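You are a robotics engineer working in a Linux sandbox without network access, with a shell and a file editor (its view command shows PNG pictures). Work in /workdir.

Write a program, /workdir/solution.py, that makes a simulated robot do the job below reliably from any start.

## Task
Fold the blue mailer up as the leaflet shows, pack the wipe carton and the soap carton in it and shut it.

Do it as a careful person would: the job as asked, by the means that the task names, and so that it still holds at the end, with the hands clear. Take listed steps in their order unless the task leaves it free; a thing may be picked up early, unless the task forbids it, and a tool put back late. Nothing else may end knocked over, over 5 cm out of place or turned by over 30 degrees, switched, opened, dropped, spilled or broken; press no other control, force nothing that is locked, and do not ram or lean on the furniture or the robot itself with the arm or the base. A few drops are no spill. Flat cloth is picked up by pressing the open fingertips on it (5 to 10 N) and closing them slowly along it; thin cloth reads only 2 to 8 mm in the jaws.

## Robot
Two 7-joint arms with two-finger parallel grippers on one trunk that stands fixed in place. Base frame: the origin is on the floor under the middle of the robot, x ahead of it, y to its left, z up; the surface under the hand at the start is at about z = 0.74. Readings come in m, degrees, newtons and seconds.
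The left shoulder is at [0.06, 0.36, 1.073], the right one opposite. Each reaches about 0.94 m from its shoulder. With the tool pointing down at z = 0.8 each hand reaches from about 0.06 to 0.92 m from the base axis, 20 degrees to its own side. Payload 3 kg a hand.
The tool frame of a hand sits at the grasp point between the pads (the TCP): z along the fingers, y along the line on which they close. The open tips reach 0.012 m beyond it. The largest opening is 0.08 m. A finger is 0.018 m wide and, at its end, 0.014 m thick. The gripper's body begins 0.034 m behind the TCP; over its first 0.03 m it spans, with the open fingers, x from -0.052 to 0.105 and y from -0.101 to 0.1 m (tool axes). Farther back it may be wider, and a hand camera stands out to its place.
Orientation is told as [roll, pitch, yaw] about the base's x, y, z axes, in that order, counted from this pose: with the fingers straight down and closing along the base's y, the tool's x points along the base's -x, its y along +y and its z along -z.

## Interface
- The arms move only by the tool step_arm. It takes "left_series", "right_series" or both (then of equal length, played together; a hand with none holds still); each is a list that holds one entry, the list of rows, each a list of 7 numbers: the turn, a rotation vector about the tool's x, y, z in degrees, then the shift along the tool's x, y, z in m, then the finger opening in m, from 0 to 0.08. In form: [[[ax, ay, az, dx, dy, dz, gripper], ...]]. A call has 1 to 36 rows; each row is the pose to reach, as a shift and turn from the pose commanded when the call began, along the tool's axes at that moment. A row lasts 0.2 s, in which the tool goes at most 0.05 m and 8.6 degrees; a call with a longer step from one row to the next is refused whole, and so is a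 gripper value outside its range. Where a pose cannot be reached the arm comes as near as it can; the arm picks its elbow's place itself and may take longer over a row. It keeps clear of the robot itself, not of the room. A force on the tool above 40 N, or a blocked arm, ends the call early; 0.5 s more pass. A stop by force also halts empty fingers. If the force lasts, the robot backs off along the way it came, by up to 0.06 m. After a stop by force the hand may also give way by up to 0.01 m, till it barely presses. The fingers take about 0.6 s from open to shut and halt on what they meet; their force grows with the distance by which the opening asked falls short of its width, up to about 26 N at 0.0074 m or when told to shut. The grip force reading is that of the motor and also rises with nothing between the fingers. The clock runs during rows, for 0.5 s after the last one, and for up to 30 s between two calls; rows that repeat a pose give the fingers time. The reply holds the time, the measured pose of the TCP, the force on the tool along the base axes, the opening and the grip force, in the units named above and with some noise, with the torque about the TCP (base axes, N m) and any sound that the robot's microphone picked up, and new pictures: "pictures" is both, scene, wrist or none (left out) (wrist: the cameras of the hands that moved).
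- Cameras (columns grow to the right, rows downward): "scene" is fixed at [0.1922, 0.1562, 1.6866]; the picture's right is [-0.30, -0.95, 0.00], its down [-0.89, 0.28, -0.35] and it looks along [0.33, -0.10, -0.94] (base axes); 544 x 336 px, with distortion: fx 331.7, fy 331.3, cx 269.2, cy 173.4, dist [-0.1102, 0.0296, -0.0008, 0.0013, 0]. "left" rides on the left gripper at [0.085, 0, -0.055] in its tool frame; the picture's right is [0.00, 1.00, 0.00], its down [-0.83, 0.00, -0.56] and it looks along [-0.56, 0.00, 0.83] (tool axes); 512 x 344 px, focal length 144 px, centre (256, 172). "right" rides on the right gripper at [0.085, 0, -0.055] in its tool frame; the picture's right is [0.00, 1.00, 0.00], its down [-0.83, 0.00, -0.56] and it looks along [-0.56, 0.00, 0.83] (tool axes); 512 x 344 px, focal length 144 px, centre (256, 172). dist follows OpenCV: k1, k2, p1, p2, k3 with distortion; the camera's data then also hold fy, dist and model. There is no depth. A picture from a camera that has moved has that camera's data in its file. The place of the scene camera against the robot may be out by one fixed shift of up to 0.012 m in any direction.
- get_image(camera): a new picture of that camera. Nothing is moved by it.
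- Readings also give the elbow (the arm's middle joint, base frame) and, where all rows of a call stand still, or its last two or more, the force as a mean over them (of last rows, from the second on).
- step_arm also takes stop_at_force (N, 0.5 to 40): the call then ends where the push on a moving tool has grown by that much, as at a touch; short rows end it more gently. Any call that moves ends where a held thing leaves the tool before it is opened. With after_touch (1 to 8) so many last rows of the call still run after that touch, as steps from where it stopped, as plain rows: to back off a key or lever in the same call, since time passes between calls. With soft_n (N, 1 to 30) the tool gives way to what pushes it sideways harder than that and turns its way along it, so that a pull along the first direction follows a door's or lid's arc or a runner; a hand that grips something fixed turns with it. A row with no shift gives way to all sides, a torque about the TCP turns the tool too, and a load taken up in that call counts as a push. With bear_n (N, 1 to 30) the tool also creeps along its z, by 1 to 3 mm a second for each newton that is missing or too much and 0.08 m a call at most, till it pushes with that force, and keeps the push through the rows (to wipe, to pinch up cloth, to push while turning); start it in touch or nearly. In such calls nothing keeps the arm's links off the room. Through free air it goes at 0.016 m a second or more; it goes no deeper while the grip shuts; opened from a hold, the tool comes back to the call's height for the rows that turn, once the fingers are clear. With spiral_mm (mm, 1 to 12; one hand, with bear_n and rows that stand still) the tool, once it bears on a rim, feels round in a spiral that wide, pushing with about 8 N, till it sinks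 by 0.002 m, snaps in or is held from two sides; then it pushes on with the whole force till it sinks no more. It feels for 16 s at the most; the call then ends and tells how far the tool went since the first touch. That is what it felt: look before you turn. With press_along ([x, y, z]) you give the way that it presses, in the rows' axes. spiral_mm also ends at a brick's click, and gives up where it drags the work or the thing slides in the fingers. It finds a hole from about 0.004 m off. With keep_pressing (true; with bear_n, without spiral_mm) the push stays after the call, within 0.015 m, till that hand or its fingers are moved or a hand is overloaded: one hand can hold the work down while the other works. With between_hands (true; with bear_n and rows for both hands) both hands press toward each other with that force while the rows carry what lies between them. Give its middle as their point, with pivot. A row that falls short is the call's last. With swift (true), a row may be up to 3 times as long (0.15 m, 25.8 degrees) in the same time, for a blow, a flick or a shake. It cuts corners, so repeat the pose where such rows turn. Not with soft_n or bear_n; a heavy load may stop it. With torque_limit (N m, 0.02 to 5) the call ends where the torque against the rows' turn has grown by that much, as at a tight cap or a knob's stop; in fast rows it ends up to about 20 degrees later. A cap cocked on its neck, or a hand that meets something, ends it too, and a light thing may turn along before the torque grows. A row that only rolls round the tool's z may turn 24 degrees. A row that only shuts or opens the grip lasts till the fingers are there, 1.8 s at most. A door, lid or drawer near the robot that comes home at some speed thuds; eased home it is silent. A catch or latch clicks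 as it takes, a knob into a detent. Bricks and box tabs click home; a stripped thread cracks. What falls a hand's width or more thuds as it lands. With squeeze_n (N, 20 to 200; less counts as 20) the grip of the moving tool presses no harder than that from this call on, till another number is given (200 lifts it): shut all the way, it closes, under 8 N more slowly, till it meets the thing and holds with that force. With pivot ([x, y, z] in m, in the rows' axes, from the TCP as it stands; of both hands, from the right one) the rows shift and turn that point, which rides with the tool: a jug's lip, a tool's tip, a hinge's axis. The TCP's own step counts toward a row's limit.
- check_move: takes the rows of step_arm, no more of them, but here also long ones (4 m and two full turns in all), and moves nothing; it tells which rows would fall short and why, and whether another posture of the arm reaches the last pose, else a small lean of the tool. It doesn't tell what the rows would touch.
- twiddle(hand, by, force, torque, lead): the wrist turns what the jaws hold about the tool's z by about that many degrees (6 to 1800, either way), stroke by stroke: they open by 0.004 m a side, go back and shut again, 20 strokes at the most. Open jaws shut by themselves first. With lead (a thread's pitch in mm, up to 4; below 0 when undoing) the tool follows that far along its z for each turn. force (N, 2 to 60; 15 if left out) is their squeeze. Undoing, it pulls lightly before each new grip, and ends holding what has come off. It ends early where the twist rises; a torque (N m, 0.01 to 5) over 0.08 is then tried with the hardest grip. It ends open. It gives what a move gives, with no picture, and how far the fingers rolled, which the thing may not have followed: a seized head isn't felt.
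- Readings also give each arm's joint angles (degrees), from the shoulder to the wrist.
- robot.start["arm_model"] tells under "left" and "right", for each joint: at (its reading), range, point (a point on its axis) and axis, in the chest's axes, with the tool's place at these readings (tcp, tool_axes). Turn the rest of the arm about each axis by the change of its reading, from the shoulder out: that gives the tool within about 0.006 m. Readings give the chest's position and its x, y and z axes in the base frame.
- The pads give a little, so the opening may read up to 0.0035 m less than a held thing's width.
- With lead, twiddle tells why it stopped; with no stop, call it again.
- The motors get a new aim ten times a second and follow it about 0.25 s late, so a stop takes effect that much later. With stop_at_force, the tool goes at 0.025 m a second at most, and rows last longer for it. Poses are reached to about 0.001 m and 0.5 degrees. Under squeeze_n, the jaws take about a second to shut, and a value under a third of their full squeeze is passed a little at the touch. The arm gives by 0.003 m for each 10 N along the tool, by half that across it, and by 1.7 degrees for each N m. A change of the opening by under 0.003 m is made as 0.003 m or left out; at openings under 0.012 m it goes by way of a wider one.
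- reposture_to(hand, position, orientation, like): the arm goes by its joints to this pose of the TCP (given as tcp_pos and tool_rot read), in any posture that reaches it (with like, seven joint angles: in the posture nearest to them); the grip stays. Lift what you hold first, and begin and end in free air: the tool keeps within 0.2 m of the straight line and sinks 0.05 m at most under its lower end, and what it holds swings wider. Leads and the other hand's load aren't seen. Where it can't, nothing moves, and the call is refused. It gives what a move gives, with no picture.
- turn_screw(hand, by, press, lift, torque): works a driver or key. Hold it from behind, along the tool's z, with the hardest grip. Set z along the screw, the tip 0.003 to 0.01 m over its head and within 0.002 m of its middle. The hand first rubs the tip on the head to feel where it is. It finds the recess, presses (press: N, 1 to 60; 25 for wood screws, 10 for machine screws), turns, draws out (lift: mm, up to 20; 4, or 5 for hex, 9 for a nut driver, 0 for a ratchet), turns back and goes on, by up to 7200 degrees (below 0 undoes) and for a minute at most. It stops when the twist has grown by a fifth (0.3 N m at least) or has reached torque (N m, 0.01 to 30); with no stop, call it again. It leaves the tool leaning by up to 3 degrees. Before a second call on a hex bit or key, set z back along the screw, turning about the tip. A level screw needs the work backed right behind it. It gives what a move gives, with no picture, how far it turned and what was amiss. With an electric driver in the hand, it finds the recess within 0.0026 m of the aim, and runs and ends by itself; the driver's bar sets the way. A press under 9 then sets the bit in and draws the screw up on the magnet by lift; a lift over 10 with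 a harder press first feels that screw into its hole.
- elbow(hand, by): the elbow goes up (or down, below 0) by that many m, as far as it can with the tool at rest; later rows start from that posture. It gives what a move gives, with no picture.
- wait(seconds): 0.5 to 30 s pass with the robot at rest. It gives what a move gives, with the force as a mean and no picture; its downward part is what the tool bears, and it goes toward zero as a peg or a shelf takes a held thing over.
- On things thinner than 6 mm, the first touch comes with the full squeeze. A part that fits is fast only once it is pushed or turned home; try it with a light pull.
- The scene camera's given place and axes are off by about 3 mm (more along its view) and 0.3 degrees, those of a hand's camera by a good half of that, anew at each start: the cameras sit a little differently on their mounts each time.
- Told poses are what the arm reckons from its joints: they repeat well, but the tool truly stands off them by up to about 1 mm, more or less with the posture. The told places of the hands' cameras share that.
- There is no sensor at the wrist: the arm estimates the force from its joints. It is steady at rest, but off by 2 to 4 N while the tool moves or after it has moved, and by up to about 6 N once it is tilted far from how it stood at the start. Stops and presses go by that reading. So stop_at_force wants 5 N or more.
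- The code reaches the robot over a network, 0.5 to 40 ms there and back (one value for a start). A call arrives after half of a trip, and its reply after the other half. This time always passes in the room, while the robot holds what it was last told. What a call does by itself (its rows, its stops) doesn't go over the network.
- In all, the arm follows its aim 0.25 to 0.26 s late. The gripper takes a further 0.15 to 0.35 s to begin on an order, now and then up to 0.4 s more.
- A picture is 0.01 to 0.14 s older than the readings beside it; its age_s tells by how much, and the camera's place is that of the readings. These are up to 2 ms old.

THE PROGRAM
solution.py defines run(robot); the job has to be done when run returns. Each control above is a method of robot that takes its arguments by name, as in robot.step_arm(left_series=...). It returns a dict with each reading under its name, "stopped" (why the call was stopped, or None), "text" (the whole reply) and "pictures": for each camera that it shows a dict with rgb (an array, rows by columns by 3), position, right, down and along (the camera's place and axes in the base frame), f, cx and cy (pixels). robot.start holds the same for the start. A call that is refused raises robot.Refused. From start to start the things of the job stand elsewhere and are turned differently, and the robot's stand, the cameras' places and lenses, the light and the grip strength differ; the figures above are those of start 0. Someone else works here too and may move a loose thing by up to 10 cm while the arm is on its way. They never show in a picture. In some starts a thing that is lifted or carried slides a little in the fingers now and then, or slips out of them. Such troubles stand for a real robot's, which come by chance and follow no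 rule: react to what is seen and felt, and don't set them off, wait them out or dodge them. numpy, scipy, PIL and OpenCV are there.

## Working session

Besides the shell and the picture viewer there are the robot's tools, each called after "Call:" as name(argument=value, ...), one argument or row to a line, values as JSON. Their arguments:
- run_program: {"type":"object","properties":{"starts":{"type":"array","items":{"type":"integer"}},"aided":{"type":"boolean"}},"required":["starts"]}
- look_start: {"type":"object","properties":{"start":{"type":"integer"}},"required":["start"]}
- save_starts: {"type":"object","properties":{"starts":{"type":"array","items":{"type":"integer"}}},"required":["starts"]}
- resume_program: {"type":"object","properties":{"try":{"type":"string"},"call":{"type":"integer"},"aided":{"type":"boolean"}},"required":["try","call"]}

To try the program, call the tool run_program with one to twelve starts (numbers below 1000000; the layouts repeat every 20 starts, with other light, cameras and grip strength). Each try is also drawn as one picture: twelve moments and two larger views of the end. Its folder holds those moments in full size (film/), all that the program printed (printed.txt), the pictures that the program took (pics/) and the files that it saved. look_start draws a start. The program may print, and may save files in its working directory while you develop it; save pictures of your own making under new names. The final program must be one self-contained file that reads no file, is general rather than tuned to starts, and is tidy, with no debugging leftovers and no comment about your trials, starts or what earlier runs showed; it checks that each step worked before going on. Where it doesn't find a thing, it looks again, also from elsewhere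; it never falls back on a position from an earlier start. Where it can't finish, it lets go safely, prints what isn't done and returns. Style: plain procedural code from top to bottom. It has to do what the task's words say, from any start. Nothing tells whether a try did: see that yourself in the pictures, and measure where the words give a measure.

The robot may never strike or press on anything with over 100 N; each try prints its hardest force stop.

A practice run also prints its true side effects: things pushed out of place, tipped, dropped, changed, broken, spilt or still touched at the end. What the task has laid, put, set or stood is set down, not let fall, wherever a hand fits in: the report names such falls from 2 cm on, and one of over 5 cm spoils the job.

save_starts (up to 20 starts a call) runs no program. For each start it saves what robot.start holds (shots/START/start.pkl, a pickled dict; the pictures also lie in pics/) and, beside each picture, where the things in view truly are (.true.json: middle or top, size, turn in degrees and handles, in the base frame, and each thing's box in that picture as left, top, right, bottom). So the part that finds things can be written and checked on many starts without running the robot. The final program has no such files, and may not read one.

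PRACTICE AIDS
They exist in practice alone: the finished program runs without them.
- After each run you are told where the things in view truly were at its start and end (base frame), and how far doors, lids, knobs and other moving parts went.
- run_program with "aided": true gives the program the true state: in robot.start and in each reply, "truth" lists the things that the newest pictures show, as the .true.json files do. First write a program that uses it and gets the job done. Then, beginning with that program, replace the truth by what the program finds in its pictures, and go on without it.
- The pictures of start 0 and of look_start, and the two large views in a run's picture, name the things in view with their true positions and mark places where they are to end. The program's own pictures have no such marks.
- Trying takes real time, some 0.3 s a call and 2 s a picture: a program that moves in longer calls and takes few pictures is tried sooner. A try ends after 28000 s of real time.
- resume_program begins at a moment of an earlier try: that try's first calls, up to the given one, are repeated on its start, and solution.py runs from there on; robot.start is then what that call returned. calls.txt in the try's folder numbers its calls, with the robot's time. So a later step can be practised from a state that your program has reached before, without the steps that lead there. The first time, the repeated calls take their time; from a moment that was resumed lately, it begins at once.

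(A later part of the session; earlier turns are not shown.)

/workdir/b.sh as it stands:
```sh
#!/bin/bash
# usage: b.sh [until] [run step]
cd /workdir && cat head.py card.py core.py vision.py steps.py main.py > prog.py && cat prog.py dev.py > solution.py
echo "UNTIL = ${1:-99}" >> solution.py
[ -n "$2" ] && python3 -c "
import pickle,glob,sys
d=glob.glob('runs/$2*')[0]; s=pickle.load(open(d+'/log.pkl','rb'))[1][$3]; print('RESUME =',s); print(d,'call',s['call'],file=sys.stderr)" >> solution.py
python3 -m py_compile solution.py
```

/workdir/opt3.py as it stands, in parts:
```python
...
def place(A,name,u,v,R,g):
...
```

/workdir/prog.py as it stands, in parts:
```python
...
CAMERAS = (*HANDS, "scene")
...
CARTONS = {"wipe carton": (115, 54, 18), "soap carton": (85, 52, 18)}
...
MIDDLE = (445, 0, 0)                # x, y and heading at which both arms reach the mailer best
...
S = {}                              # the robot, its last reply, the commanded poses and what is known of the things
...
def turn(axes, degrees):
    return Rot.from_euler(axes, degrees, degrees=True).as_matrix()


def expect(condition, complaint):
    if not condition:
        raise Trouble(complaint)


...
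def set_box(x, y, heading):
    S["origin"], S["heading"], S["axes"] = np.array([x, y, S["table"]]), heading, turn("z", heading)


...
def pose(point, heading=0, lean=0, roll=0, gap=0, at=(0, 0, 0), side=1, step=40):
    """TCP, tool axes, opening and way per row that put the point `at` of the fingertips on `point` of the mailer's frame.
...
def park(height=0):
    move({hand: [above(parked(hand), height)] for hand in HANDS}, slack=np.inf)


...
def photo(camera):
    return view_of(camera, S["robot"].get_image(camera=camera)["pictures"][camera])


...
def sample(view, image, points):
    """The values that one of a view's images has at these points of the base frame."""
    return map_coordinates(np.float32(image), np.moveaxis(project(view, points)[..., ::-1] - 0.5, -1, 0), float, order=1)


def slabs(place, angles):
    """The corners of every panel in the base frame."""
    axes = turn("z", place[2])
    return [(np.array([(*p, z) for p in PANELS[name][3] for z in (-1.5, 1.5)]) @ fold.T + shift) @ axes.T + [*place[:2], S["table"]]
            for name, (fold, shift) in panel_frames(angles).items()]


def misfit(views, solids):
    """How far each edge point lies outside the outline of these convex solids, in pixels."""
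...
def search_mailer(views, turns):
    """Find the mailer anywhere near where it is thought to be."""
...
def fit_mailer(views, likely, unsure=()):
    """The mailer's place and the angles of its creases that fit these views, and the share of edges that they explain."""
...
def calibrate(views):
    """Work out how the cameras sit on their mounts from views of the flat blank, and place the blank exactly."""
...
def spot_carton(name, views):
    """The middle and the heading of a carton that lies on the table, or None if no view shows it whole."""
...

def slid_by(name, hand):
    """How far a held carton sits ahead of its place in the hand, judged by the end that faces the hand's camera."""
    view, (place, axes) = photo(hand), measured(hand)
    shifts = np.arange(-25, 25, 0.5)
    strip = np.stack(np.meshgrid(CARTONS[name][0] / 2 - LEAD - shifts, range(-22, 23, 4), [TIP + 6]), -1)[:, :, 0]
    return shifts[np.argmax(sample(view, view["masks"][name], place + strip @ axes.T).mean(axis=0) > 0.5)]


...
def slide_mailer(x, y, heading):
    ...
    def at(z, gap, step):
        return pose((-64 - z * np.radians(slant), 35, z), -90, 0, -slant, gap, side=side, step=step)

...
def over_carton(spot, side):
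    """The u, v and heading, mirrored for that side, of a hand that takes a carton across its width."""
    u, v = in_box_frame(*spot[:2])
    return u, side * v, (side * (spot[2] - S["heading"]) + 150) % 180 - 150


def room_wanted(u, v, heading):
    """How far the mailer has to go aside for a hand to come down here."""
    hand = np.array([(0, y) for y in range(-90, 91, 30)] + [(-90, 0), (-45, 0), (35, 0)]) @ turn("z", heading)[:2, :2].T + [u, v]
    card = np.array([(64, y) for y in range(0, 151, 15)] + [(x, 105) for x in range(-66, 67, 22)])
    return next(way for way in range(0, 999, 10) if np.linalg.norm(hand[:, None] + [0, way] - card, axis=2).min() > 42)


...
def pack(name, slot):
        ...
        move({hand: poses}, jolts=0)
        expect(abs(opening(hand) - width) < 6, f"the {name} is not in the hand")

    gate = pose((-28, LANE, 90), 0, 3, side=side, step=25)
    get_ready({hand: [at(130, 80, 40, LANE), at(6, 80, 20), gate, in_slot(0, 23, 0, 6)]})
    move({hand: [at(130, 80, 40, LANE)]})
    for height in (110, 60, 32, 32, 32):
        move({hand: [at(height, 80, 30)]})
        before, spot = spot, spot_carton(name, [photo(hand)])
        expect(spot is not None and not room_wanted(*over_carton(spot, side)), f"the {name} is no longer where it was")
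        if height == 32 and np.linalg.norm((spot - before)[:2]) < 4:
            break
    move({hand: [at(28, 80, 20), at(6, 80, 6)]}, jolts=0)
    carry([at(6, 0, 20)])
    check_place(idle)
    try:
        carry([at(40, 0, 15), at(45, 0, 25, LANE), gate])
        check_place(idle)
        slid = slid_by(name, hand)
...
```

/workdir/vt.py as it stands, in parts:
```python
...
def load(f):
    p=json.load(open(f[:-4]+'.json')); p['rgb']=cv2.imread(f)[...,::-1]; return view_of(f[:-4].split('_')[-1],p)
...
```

View /workdir/v/a.png

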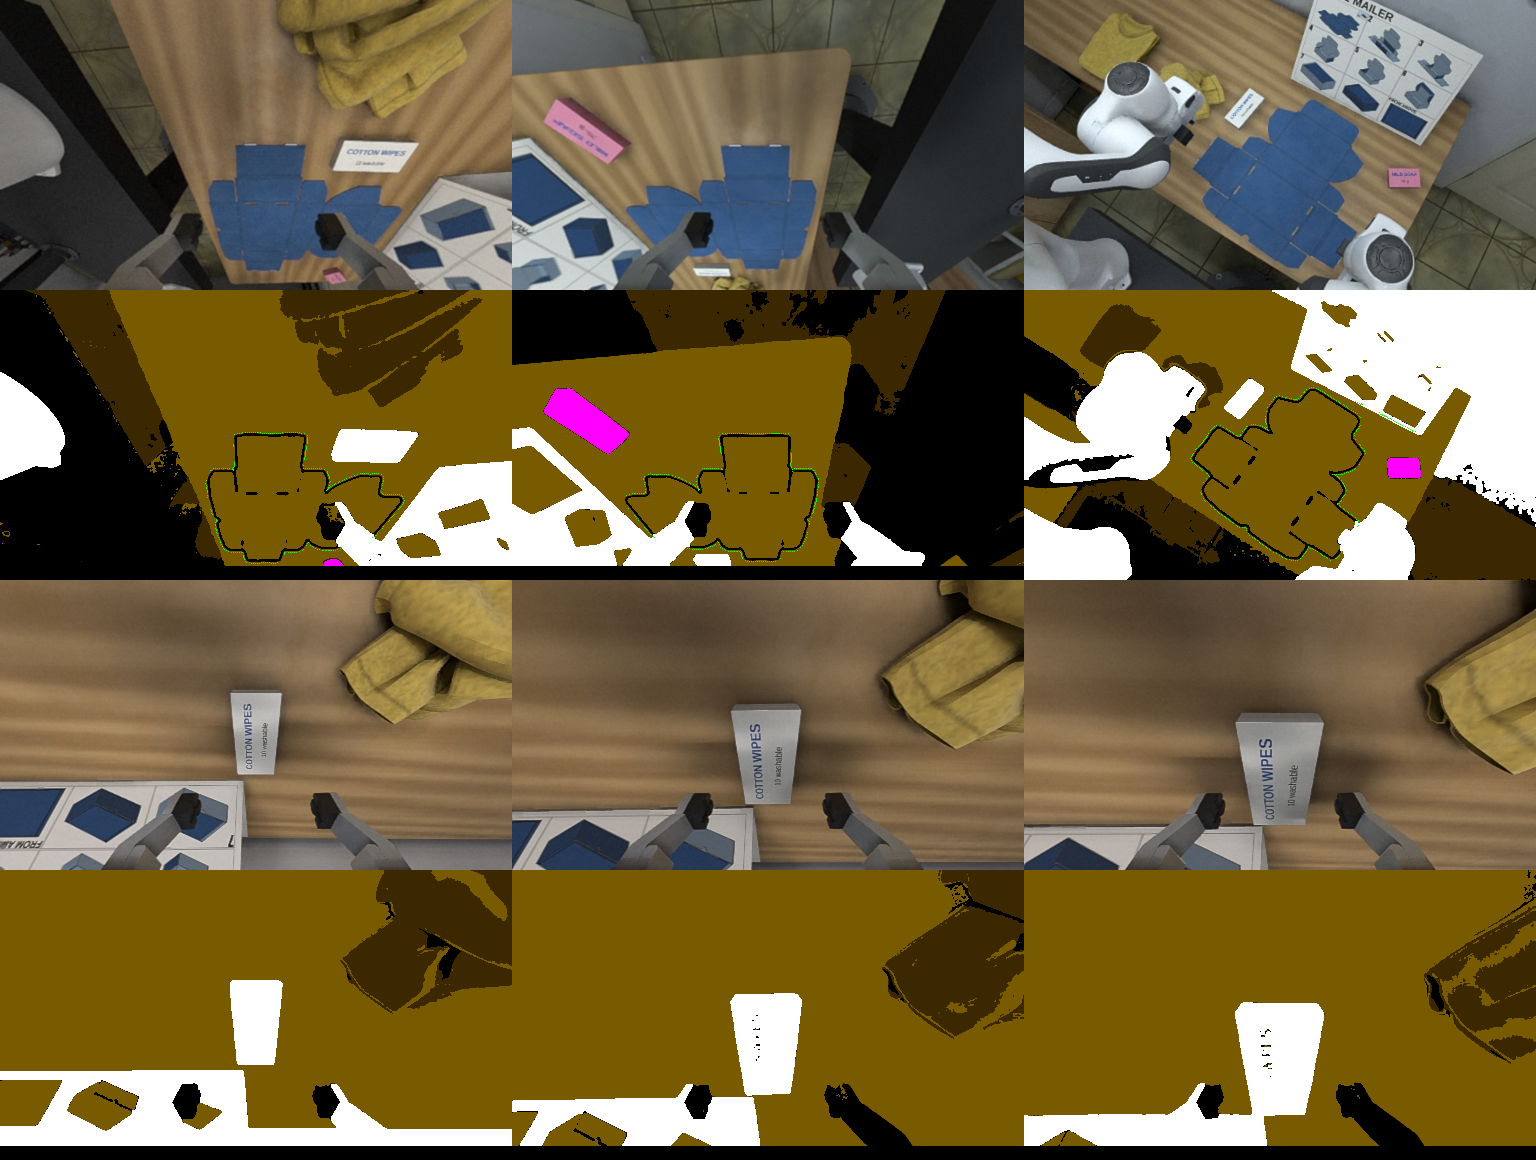

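```bash
cd /workdir && cat > t18.py <<'E'
from vt import *
d='runs/059_start225/pics/'
early=[load(f) for f in sorted(glob.glob(d+'000_*.png'))]
set_box(*MIDDLE); search_mailer(early, range(-180,180,15)); print(S['origin'],S['heading'],fit_mailer(early,{}))
for pat in ('00[345]','00[789]','01[345]'):
    vs=[load(f) for f in sorted(glob.glob(d+pat+'_*.png'))]
    S['errors']={c:np.zeros(6) for c in CAMERAS}
    p,_,q=fit_mailer(vs,{}); print(p,q,[np.round(np.percentile(np.abs(misfit([v],slabs(p,{}))),[25,50,75,90]),1) for v in vs])
    set_box(*p); calibrate(vs+early); print(S['origin'],S['heading'],S['errors'],fit_mailer(vs,{})[2])
E
python3 t18.py; for f in runs/05[6-9]*/notes.txt; do head -1 $f; done; cat lg.py; python3 lg.py 059_start230 137 165 fw bw l rfe rbe box
```

```text
[446.1  63.6 740. ] -3.8156998382443135 (array([446.1,  63.5,  -3.8]), {}, np.float64(0.737603305785124))
[451.2  63.4  -4.1] 0.5926748057713651 [array([0.3, 0.5, 0.8, 1.1]), array([0.4, 1.1, 1.9, 2.2]), array([0.9, 3.1, 3.7, 6.7])]
[447.2  63.5 740. ] -3.9887232058645528 {'left': array([-2. , -0.9,  3.2, -1. , -1.3,  1.6]), 'right': array([-0.5, -1.2, -0.9, -3. ,  0. ,  2.3]), 'scene': array([-4.1,  9.2,  4. , -1.3, -2.1, -0.7])} 0.9478357380688124
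[451.6  63.1  -3.9] 0.5825123152709359 [array([0.2, 0.3, 0.7, 0.8]), array([0.6, 1.2, 1.8, 1.9]), array([0.9, 2.9, 3.5, 6.3])]
[447.4  63.4 740. ] -3.9360614317207157 {'left': array([-2.1, -0.5,  3.1, -0.6, -1. ,  1.2]), 'right': array([-0.7,  0.3, -0.9, -1.4,  0.1,  1.6]), 'scene': array([-3.9,  9. ,  3.8, -1.3, -2.1, -1.3])} 0.9408866995073891
[452.9  62.5  -3.8] 0.5773584905660377 [array([0.2, 0.3, 0.8, 1. ]), array([0.5, 1.3, 2. , 2.2]), array([1.1, 2.4, 3. , 6.1])]
[447.3  63.1 740. ] -3.9273649631035683 {'left': array([-2. , -0.4,  3.2, -0.3, -1.3,  1. ]), 'right': array([-1. ,  0.7, -0.9, -0.8,  0.1,  1.3]), 'scene': array([-4. ,  9.4,  3.9, -1.2, -1.9, -1.4])} 0.9421383647798742
   4 [431 -18  10] e [-0.5 -1.  -0.1] q0.92 c2
   4 [384 -19 -20] e [ 0.2 -1.3  0.3] q0.93 c2
   4 [426 -36   3] e [ 2.3  1.4 -0.2] q0.86 c2
   4 [397 -25 -15] e [-1.7 -1.   0.4] q0.93 c2
   4 [519  36  -3] e [-1.8  2.9  0.7] q0.76 c2
   4 [419 -28  -7] e [ 0.8  0.1 -0. ] q0.75 c2
   4 [457  26 -19] e [-0.5 -1.   0.5] q0.74 c2
   4 [422  85 -14] e [ 2.8 -1.4  0.2] q0.87 c2
   4 [434 154 -25] e [ 1.  -0.5  0.3] q0.83 c2
   4 [433 149 -29] e [-0.1  0.6 -0.4] q0.62 c2
   4 [409  22   0] e [-1.7 -0.1  0.1] q0.94 c2
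   4 [426 -36   3] e [1.9 0.8 0.2] q0.73 c2
   4 [418  85 -14] e [-1.4 -1.5  0.3] q0.79 c2
"""lg.py RUN first last keys : per-call log"""
import pickle,sys,glob,numpy as np
from scipy.spatial.transform import Rotation as Rot
d=sorted(glob.glob('runs/%s*'%sys.argv[1]))[-1]; L=pickle.load(open(d+'/log.pkl','rb'))[0]; f=lambda v,p=0:','.join('%.*f'%(p,x) for x in v)
for e in L:
    if not int(sys.argv[2])<=e['n']<=int(sys.argv[3]): continue
    r=e['r']; A=e['a'].T; o=[e['n'],[w for w in e['w'] if not w.startswith('move')][0][-13:]]
    for h in('left','right'):
        if h+'_series' in e['k']:
            row=e['k'][h+'_series'][0][-1]; c=e['c'][h]; aim=c[0]+c[1]@row[3:6]*1000; p=1000*np.array(r[h+'_tcp_pos']); R=Rot.from_euler('xyz',r[h+'_tool_rot'],degrees=True).as_matrix()
            o+=[h[0].upper()+f(A@(p-12*R[:,2]-e['o'])),'e'+f(A@(p-aim),1),'F'+f(A@r[h+'_ft_force']),'w%.1f'%(1000*r[h+'_width'])]
    for k in sys.argv[4:]:
        n={'box':'blue mailer','wipe':'wipe carton','soap':'soap carton'}.get(k)
        if n and n in e['tr']: t=e['tr'][n]; o.append('%s %s %.0f t%s'%(k,f(A@(1000*np.array(t['centre'])-e['o'])),t['yaw']+90*(k=='box')-np.degrees(np.arctan2(A[0,1],A[0,0])),t.get('tilt')))
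        elif not n: o.append('%s=%s'%(k,e['tr'].get(k)))
    print(*o,r.get('heard') or '')
138 de_mailer:624 L-84,35,110 e-0.1,-0.2,-0.3 F1,1,-1 w50.0 fw=77.2 bw=71.8 l=0.4 rfe=-3.6 rbe=-1.1 box 0,1,2 0 t0 
141 de_mailer:626 L-71,35,35 e-0.3,0.1,-0.4 F1,1,1 w50.0 R-21,-249,270 e-0.9,0.8,0.4 F1,2,0 w80.0 fw=77.2 bw=71.8 l=0.4 rfe=-3.6 rbe=-1.1 box 0,1,2 0 t0 
142 de_mailer:627 L-70,34,37 e0.1,-0.7,1.9 F1,0,3 w3.8 fw=92.2 bw=70.5 l=0.1 rfe=-3.6 rbe=-1.0 box -6,-1,2 0 t0 
143 de_mailer:630 L-70,35,37 e0.2,-0.4,1.8 F-2,0,3 w3.8 R-20,-250,271 e-0.4,-0.1,0.5 F-0,2,1 w80.0 fw=92.2 bw=70.4 l=0.1 rfe=-3.6 rbe=-1.0 box -6,0,2 0 t0 
144 de_mailer:631 L-70,34,37 e0.1,-0.8,1.6 F-0,-1,-2 w50.0 fw=81.4 bw=70.2 l=0.1 rfe=-3.6 rbe=-1.0 box -21,0,4 0 t2 
145 de_mailer:632 L-84,35,111 e0.5,0.4,0.7 F1,-0,-2 w50.0 fw=72.8 bw=63.7 l=-0.3 rfe=-3.6 rbe=-1.0 box -40,0,49 0 t48 
146 park:200 L-20,250,160 e0.1,0.2,0.0 F-2,0,-1 w80.0 R-21,-250,160 e-0.5,0.1,0.3 F0,0,1 w80.0 fw=72.8 bw=63.7 l=-0.3 rfe=-3.6 rbe=-1.0 box -45,72,52 -14 t52 
150 park:200 L-20,250,260 e0.1,0.2,-0.1 F0,0,-0 w80.0 R-20,-250,260 e0.1,0.1,0.1 F0,-1,-0 w80.0 fw=72.8 bw=63.7 l=-0.3 rfe=-3.6 rbe=-1.0 box -45,72,52 -14 t52 
154 park:200 L-20,249,161 e-0.2,-1.0,0.6 F1,-0,-2 w80.0 R23,-239,161 e-0.8,0.2,0.6 F0,0,-0 w80.0 fw=72.8 bw=63.7 l=-0.3 rfe=-3.6 rbe=-0.6 box -31,-6,52 -1 t52 
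155 park:200 L-20,251,340 e-0.2,1.1,0.4 F-1,-0,-0 w80.0 R24,-239,340 e0.2,0.3,0.2 F-1,0,-0 w80.0 fw=72.8 bw=63.7 l=-0.3 rfe=-3.6 rbe=-0.6 box -31,-6,52 -1 t52 
159 park:200 L-20,250,159 e0.0,0.4,-0.7 F1,-1,0 w80.0 R24,-238,160 e-0.8,0.5,0.4 F2,2,-1 w80.0 fw=72.8 bw=63.7 l=-0.3 rfe=-3.6 rbe=-0.6 box -34,1,52 -0 t52 
160 get_clear:205 L-20,251,160 e0.2,0.1,0.2 F2,-0,-1 w80.0 R24,-238,160 e-0.1,0.6,-0.2 F2,2,0 w80.0 fw=72.8 bw=63.7 l=-0.3 rfe=-3.6 rbe=-0.6 box -34,1,52 -0 t52 
161 get_clear:208 L-20,251,280 e-0.2,1.0,0.1 F-0,2,-2 w80.0 fw=72.8 bw=63.7 l=-0.3 rfe=-3.6 rbe=-0.6 box -34,1,52 -0 t52 
162 get_clear:208 R24,-239,280 e-0.6,0.2,0.4 F-0,0,0 w80.0 fw=72.8 bw=63.7 l=-0.3 rfe=-3.6 rbe=-0.6 box -34,1,52 -0 t52 
163 park:200 L-19,250,161 e0.6,-0.3,0.7 F0,-1,-1 w80.0 R25,-239,160 e-0.1,0.2,0.3 F0,1,2 w80.0 fw=72.8 bw=63.7 l=-0.3 rfe=-3.6 rbe=-0.6 box -34,1,52 -0 t52 
```

View /workdir/runs/059_start230/film.png

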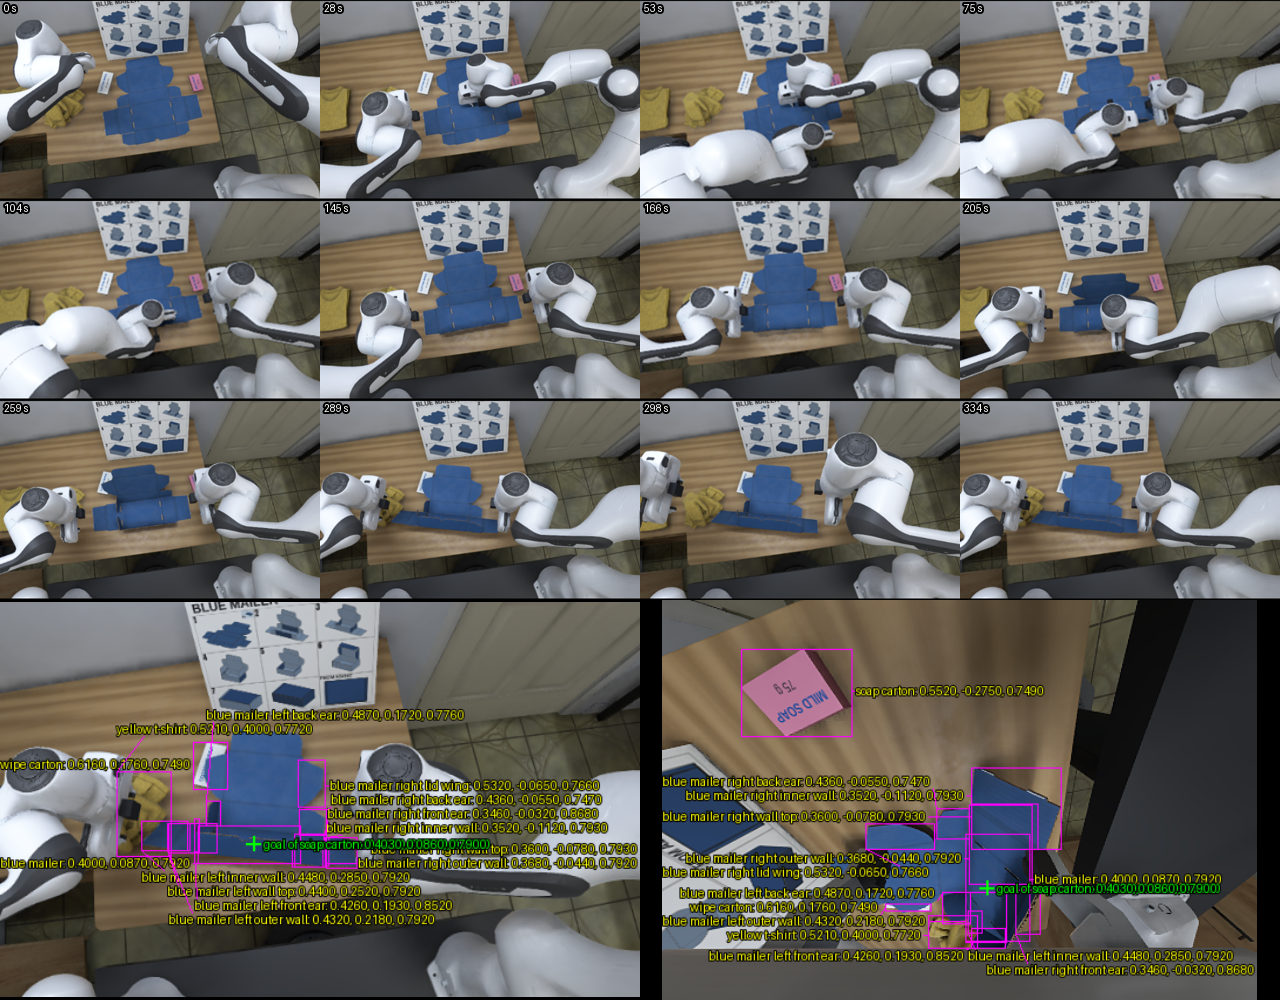

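```bash
cd /workdir && for r in 059_start230 059_start226 059_start238 059_start227; do python3 lg.py $r 0 400 fw lfe rfe box | grep de_mailer | grep -v ':624' | sed 's/R-2[01],-2[45].*w80.0//; s/L-2[01],2[45].*w80.0//'; echo; done
```

```text
77 de_mailer:626 L-15,249,270 e0.1,-0.4,-0.1 F-1,0,-2 w79.6 R-67,-35,35 e0.1,0.2,0.1 F-2,2,0 w50.0 fw=82.9 lfe=-3.7 rfe=-3.7 box 1,-0,2 0 t0 
78 de_mailer:627 R-67,-35,35 e0.3,0.0,0.3 F-2,3,-0 w2.5 fw=95.2 lfe=-3.7 rfe=-3.7 box -6,-1,2 0 t0 
79 de_mailer:630 L-21,250,270 e-0.6,0.2,0.2 F-0,1,-1 w79.6 R-67,-34,35 e-0.1,0.9,0.4 F0,1,1 w2.5 fw=95.0 lfe=-3.7 rfe=-3.7 box -6,-0,2 0 t0 
80 de_mailer:631 R-68,-35,35 e-0.3,0.5,0.5 F0,1,0 w49.6 fw=83.0 lfe=-3.7 rfe=-3.7 box -6,-0,1 0 t0 
81 de_mailer:632 R-74,-35,110 e-0.1,0.1,0.4 F-1,-0,-1 w49.6 fw=83.0 lfe=-3.7 rfe=-3.7 box -6,-0,1 0 t0 
108 de_mailer:626 L-21,250,270 e-0.7,0.2,0.2 F0,-1,-1 w79.6 R-68,-35,35 e-0.9,-0.2,-0.4 F0,1,0 w50.0 fw=82.9 lfe=-3.7 rfe=-3.6 box 0,0,2 0 t0 
109 de_mailer:627 R-68,-35,35 e-0.6,-0.3,-0.3 F0,1,0 w2.5 fw=94.9 lfe=-3.7 rfe=-3.6 box -7,1,2 0 t0 
110 de_mailer:630 L-20,250,270 e0.0,0.2,0.0 F1,-2,-2 w79.6 R-68,-35,35 e-0.3,0.2,-0.2 F1,0,1 w2.5 fw=95.0 lfe=-3.6 rfe=-3.6 box -6,0,2 0 t0 
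111 de_mailer:631 R-67,-35,35 e0.2,0.1,-0.1 F2,1,1 w50.0 fw=83.0 lfe=-3.6 rfe=-3.6 box -6,1,1 0 t0 
112 de_mailer:632 R-74,-35,110 e0.0,0.2,0.2 F1,0,1 w50.0 fw=83.0 lfe=-3.6 rfe=-3.6 box -6,1,1 0 t0 
141 de_mailer:626 L-71,35,35 e-0.3,0.1,-0.4 F1,1,1 w50.0  fw=77.2 lfe=82.6 rfe=-3.6 box 0,1,2 0 t0 
142 de_mailer:627 L-70,34,37 e0.1,-0.7,1.9 F1,0,3 w3.8 fw=92.2 lfe=82.5 rfe=-3.6 box -6,-1,2 0 t0 
143 de_mailer:630 L-70,35,37 e0.2,-0.4,1.8 F-2,0,3 w3.8  fw=92.2 lfe=82.5 rfe=-3.6 box -6,0,2 0 t0 
144 de_mailer:631 L-70,34,37 e0.1,-0.8,1.6 F-0,-1,-2 w50.0 fw=81.4 lfe=82.5 rfe=-3.6 box -21,0,4 0 t2 
145 de_mailer:632 L-84,35,111 e0.5,0.4,0.7 F1,-0,-2 w50.0 fw=72.8 lfe=82.5 rfe=-3.6 box -40,0,49 0 t48 

86 de_mailer:626 L-67,35,35 e0.3,-0.0,0.1 F-1,-0,-1 w50.0 R71,-199,271 e-0.5,-0.4,0.8 F-1,-1,0 w79.6 fw=82.3 lfe=-1.2 rfe=-1.2 box -0,-1,1 0 t0 
87 de_mailer:627 L-67,35,35 e0.4,0.2,-0.1 F-1,-2,-1 w2.6 fw=94.7 lfe=-1.2 rfe=-1.2 box -5,0,2 0 t0 
88 de_mailer:630 L-68,35,35 e-0.7,-0.2,-0.2 F-0,-0,-1 w2.6 R-20,-250,270 e-0.5,0.2,0.4 F-2,-2,1 w79.6 fw=94.3 lfe=-1.2 rfe=-1.2 box -6,-1,2 0 t0 
89 de_mailer:631 L-67,35,35 e-0.6,-0.1,-0.1 F-0,-0,-1 w50.4 fw=82.5 lfe=-1.1 rfe=-1.2 box -6,-1,1 0 t0 
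90 de_mailer:632 L-74,35,110 e-0.4,0.5,0.4 F-1,-1,-2 w50.4 fw=82.5 lfe=-1.1 rfe=-1.2 box -6,-1,1 0 t0 
253 de_mailer:626 L-64,35,36 e-0.4,0.4,0.6 F-0,1,-0 w49.6  fw=90.0 lfe=89.6 rfe=89.6 box -1,-1,1 -0 t0 
254 de_mailer:627 L-64,35,35 e-0.0,-0.3,0.0 F-0,1,-0 w2.6 fw=90.0 lfe=89.6 rfe=89.6 box -0,0,2 1 t0 
255 de_mailer:630 L-64,35,35 e-0.3,0.2,-0.2 F-1,-1,-0 w2.6  fw=90.0 lfe=89.6 rfe=89.6 box 0,0,2 -0 t0 
256 de_mailer:631 L-64,35,35 e-0.2,0.3,-0.2 F-1,-1,-1 w50.0 fw=90.0 lfe=89.6 rfe=89.6 box 0,0,1 -0 t0 
257 de_mailer:632 L-65,35,111 e-0.7,0.4,0.6 F1,-1,-1 w50.0 fw=90.0 lfe=89.6 rfe=89.6 box 0,0,1 -0 t0 
290 de_mailer:626 L-64,35,35 e0.2,0.0,0.0 F-1,1,2 w50.0  fw=90.0 lfe=89.6 rfe=89.6 box -1,-0,1 -1 t0 
291 de_mailer:627 L-64,35,35 e0.2,0.1,-0.1 F-0,1,2 w2.6 fw=90.1 lfe=89.6 rfe=89.6 box 0,-0,2 -1 t0 
292 de_mailer:630 L-64,34,35 e-0.2,-0.5,0.0 F-1,2,-0 w2.6  fw=90.1 lfe=89.6 rfe=89.6 box 0,0,2 0 t0 
293 de_mailer:631 L-64,34,35 e-0.2,-0.5,-0.1 F-2,2,-0 w50.2 fw=90.0 lfe=89.6 rfe=89.6 box 0,0,1 0 t0 
294 de_mailer:632 L-64,36,110 e0.4,0.8,-0.1 F-2,-1,-0 w50.2 fw=90.0 lfe=89.6 rfe=89.6 box 0,0,1 0 t0 

80 de_mailer:626 L-68,35,35 e-0.8,0.1,-0.2 F-0,-1,1 w49.9 R35,-237,270 e-0.1,0.0,0.1 F-0,-1,0 w80.0 fw=83.0 lfe=-3.6 rfe=-3.6 box -1,0,1 0 t0 
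81 de_mailer:627 L-67,35,35 e-0.6,0.1,0.0 F0,-1,1 w2.6 fw=94.3 lfe=-3.6 rfe=-3.6 box -6,0,2 0 t0 
82 de_mailer:630 L-67,35,35 e-0.0,0.3,0.0 F0,0,1 w2.6  fw=94.3 lfe=-3.6 rfe=-3.6 box -5,1,2 0 t0 
83 de_mailer:631 L-67,35,35 e-0.1,0.2,0.1 F0,-0,1 w50.5 fw=83.1 lfe=-3.6 rfe=-3.6 box -5,1,2 0 t0 
84 de_mailer:632 L-73,36,110 e0.0,0.8,-0.2 F2,-1,0 w50.5 fw=83.1 lfe=-3.6 rfe=-3.6 box -5,1,2 0 t0 
246 de_mailer:626 L-65,35,35 e-0.6,0.1,0.0 F1,-2,1 w49.9  fw=89.2 lfe=89.6 rfe=89.6 box -0,-0,1 -0 t0 
247 de_mailer:627 L-64,35,35 e-0.4,0.1,0.1 F1,-2,1 w2.6 fw=89.5 lfe=89.6 rfe=89.6 box -0,-0,2 -0 t0 
248 de_mailer:630 L-64,35,35 e-0.2,0.2,0.2 F-1,-1,0 w2.6  fw=89.8 lfe=89.6 rfe=89.6 box -0,1,2 -0 t0 
249 de_mailer:631 L-64,35,35 e-0.1,-0.3,0.0 F-1,-1,1 w50.2 fw=89.9 lfe=89.6 rfe=89.6 box -0,-0,1 -0 t0 
250 de_mailer:632 L-64,36,110 e0.0,0.9,0.1 F0,-1,-0 w50.2 fw=89.9 lfe=89.6 rfe=89.6 box -0,-0,1 -0 t0 
283 de_mailer:626 L-64,35,35 e0.0,0.3,0.0 F1,-2,1 w49.9 R-20,-250,270 e-0.2,0.1,0.3 F1,-2,0 w79.5 fw=89.9 lfe=89.6 rfe=89.6 box -1,0,1 -1 t0 
284 de_mailer:627 L-64,35,35 e-0.3,0.3,-0.1 F1,-2,1 w2.6 fw=89.9 lfe=89.6 rfe=89.6 box -1,0,2 0 t0 
285 de_mailer:630 L-64,35,34 e-0.3,-0.1,-0.6 F1,-2,0 w2.6 R-20,-250,270 e-0.1,0.1,-0.3 F1,-1,0 w79.5 fw=89.9 lfe=89.6 rfe=89.6 box 0,1,1 0 t0 
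286 de_mailer:631 L-64,35,34 e-0.3,-0.1,-0.6 F1,-2,0 w50.5 fw=89.9 lfe=89.6 rfe=89.6 box 0,1,1 0 t0 
287 de_mailer:632 L-64,35,110 e-0.3,0.2,0.0 F-0,-2,0 w50.5 fw=89.9 lfe=89.6 rfe=89.6 box 0,1,1 0 t0 

86 de_mailer:626 L-67,35,34 e0.0,0.3,-1.0 F0,2,0 w49.8 R-10,-250,270 e-0.9,0.1,-0.2 F2,2,1 w80.0 fw=83.2 lfe=-4.6 rfe=-4.6 box 0,0,1 -0 t0 
87 de_mailer:627 L-67,35,34 e0.2,0.3,-0.8 F-0,1,-0 w2.7 fw=94.5 lfe=-4.6 rfe=-4.6 box -5,0,2 1 t0 
88 de_mailer:630 L-66,35,34 e0.6,0.3,-0.7 F-1,2,-1 w2.7  fw=94.4 lfe=-4.6 rfe=-4.6 box -5,0,2 0 t0 
89 de_mailer:631 L-66,35,34 e0.6,0.3,-0.6 F-1,1,-1 w49.9 fw=83.3 lfe=-4.6 rfe=-4.6 box -5,0,1 0 t0 
90 de_mailer:632 L-73,35,110 e-0.1,0.2,-0.5 F0,0,-3 w49.9 fw=83.3 lfe=-4.6 rfe=-4.6 box -5,0,1 0 t0 
273 de_mailer:626  R-64,-35,35 e-0.3,-0.3,-0.4 F2,1,2 w49.9 fw=89.5 lfe=89.6 rfe=89.5 box 1,-1,1 -0 t0 
274 de_mailer:627 R-64,-35,35 e-0.2,-0.4,-0.2 F3,1,2 w2.6 fw=89.9 lfe=89.6 rfe=89.5 box -0,-1,1 -0 t0 
275 de_mailer:630  R-64,-35,35 e-0.3,0.2,0.0 F1,0,2 w2.6 fw=90.1 lfe=89.6 rfe=89.5 box -1,0,2 0 t0 
276 de_mailer:631 R-64,-35,35 e-0.4,0.2,0.0 F1,1,1 w49.9 fw=90.1 lfe=89.6 rfe=89.5 box -1,0,1 0 t0 
277 de_mailer:632 R-64,-35,110 e0.0,-0.1,-0.5 F3,1,-2 w49.9 fw=90.1 lfe=89.6 rfe=89.5 box -1,0,1 0 t0 
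```

```bash
cd /workdir && python3 - <<'E'
import re
def sub(f,a,b):
    s=open(f).read(); assert s.count(a)==1,(f,a,s.count(a)); open(f,'w').write(s.replace(a,b))
sub('steps.py',"35, z), -90, 0, -slant, gap","35, z), -90, 0, slant, gap")
sub('vision.py','''            park()
        guesses''','''            park()
        if not before and not hoped:
            calibrate(views)
        guesses''')
sub('vision.py','''def slid_by(name, hand):''','''def spot_again(name, spot, view):
    """Where a close view shows a carton. If its outline runs into something behind it, it has to cover its known place."""
    found = spot_carton(name, [view])
    if found is not None:
        return found
    length, width, height = CARTONS[name]
    rim = np.array([(a * (length / 2 - 4), b * (width / 2 - 4), height) for a, b in product((-1, 0, 1), (-1, 1))])
    covered = sample(view, view["masks"][name], rim @ turn("z", spot[2]).T + [*spot[:2], S["table"]])
    expect(covered.min() > 0.3, f"the {name} is no longer where it was")
    return spot


def slid_by(name, hand):''')
sub('steps.py','''        before, spot = spot, spot_carton(name, [photo(hand)])
        expect(spot is not None and not room_wanted(*over_carton(spot, side)), f"the {name} is no longer where it was")
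''','''        before, spot = spot, spot_again(name, spot, photo(hand))
        expect(not room_wanted(*over_carton(spot, side)), f"the {name} lies too near the mailer")
''')
E
cat > t19.py <<'E'
exec(open('prog.py').read())
S.update(table=740.); set_box(0,0,0)
for side in (1,-1): print(np.round(pose((0,0,0),-90,0,10,side=side)[1][:,2],2))
E
./b.sh; python3 t19.py
cat > t20.py <<'E'
from vt import *
d='runs/059_start220/pics/'
vs=[load(f) for f in sorted(glob.glob(d+'00[0345]_*.png'))]
set_box(433,154,-25); calibrate(vs); set_box(443,29,0)
spot=spot_carton('wipe carton',[load(f) for f in glob.glob(d+'26[789]*.png')]); print(spot)
for n in (275,277,279):
    spot=spot_again('wipe carton',spot,load(d+'%d_left.png'%n)); print(spot)
E
python3 t20.py
```

```text
[ 0.17  0.   -0.98]
[ 0.17 -0.   -0.98]
[699.7 297.6   1.2]
[698.4 297.6   1.1]
[699.5 297.4  -0. ]Traceback (most recent call last):
  File "/workdir/t20.py", line 7, in <module>
    spot=spot_again('wipe carton',spot,load(d+'%d_left.png'%n)); print(spot)
  File "<string>", line 254, in spot_again
  File "<string>", line 39, in expect
vt.Trouble: the wipe carton is no longer where it was
```

```bash
cd /workdir && cat >> t20.py <<'E'
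E
sed -i 's/for n in (275,277,279):/for n in (275,277):/' t20.py && cat >> t20.py <<'E'
v=load(d+'279_left.png'); print(S['errors'])
for b in (-27,-23,-19,0,19,23,27):
    pts=np.array([(a,b,18) for a in np.arange(-75,75)])@turn('z',spot[2]).T+[*spot[:2],740]
    m=sample(v,v['masks']['wipe carton'],pts)>0.5; print(b,np.flatnonzero(np.diff(m))-75)
E
python3 t20.py
```

```text
[699.7 297.6   1.2]
[698.4 297.6   1.1]
[699.5 297.4  -0. ]
{'left': array([ 0.6, -0.5,  0.2,  1.2, -0.2,  3.1]), 'right': array([-1.1, -2. , -3.8, -1.2,  1.4,  0.9]), 'scene': array([-2.7,  4.2,  7.2,  0.6, -0.7,  0.9])}
-27 [-58 -52 -50 -48 -46 -45 -42 -38 -37 -33 -32 -28 -26 -23 -20 -17 -14 -13  -8  -7  51]
-23 [-65]
-19 [-66]
0 [-66  52]
19 [-66  52]
23 [-64  52]
27 [-45 -43 -41 -39 -37 -25 -24  52]
```

```bash
cd /workdir && sed -i 's|(a \* (length / 2 - 4), b \* (width / 2 - 4), height)|(a * (length / 2 - 10), b * (width / 2 - 5), height)|' vision.py && ./b.sh && cat > t18.py <<'E'
from vt import *
for d in sorted(glob.glob('runs/05[6-9]*/pics/')):
    fs=sorted(glob.glob(d+'*.png'))[:6]
    S['errors']={c:np.zeros(6) for c in CAMERAS}
    early=[load(f) for f in fs[:3]]; vs=[load(f) for f in fs[3:]]
    set_box(*MIDDLE); search_mailer(early, range(-180,180,15)); q0=fit_mailer(early,{})[2]
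    calibrate(vs); p,_,q=fit_mailer(vs,{}); print(d[5:17],'%.2f %.2f'%(q0,q),p)
E
python3 t18.py
```

```text
056_start200 0.70 0.93 [432.1 152.7 -24.7]
056_start201 0.80 0.98 [437.  -41.8  11.9]
056_start209 0.92 0.93 [389.4  18.4  -6.5]
056_start212 0.87 0.91 [441.1 168.7 -38.1]
057_start204 0.76 0.93 [432.5 -18.2  10. ]
057_start208 0.95 0.97 [384.6 -19.8 -19.8]
057_start210 0.75 0.96 [426.1 -36.5   2.9]
057_start213 0.91 0.93 [398.5 -24.6 -14.7]
057_start215 0.74 0.96 [519.1  34.   -3.6]
057_start216 0.61 0.94 [418.7 -27.6  -7.1]
058_start217 0.67 0.94 [457.9  25.1 -18.5]
058_start218 0.82 0.94 [421.2  83.8 -13.7]
059_start220 0.84 0.92 [433.9 154.5 -24.7]
059_start225 0.74 0.95 [448.9  64.8  -3.9]
059_start226 0.43 0.93 [433.1 148.8 -29.2]
059_start227 0.83 0.96 [410.3  21.7  -0. ]
059_start230 0.63 0.97 [424.6 -36.6   3. ]
059_start238 0.69 0.97 [418.2  84.8 -13.6]
```

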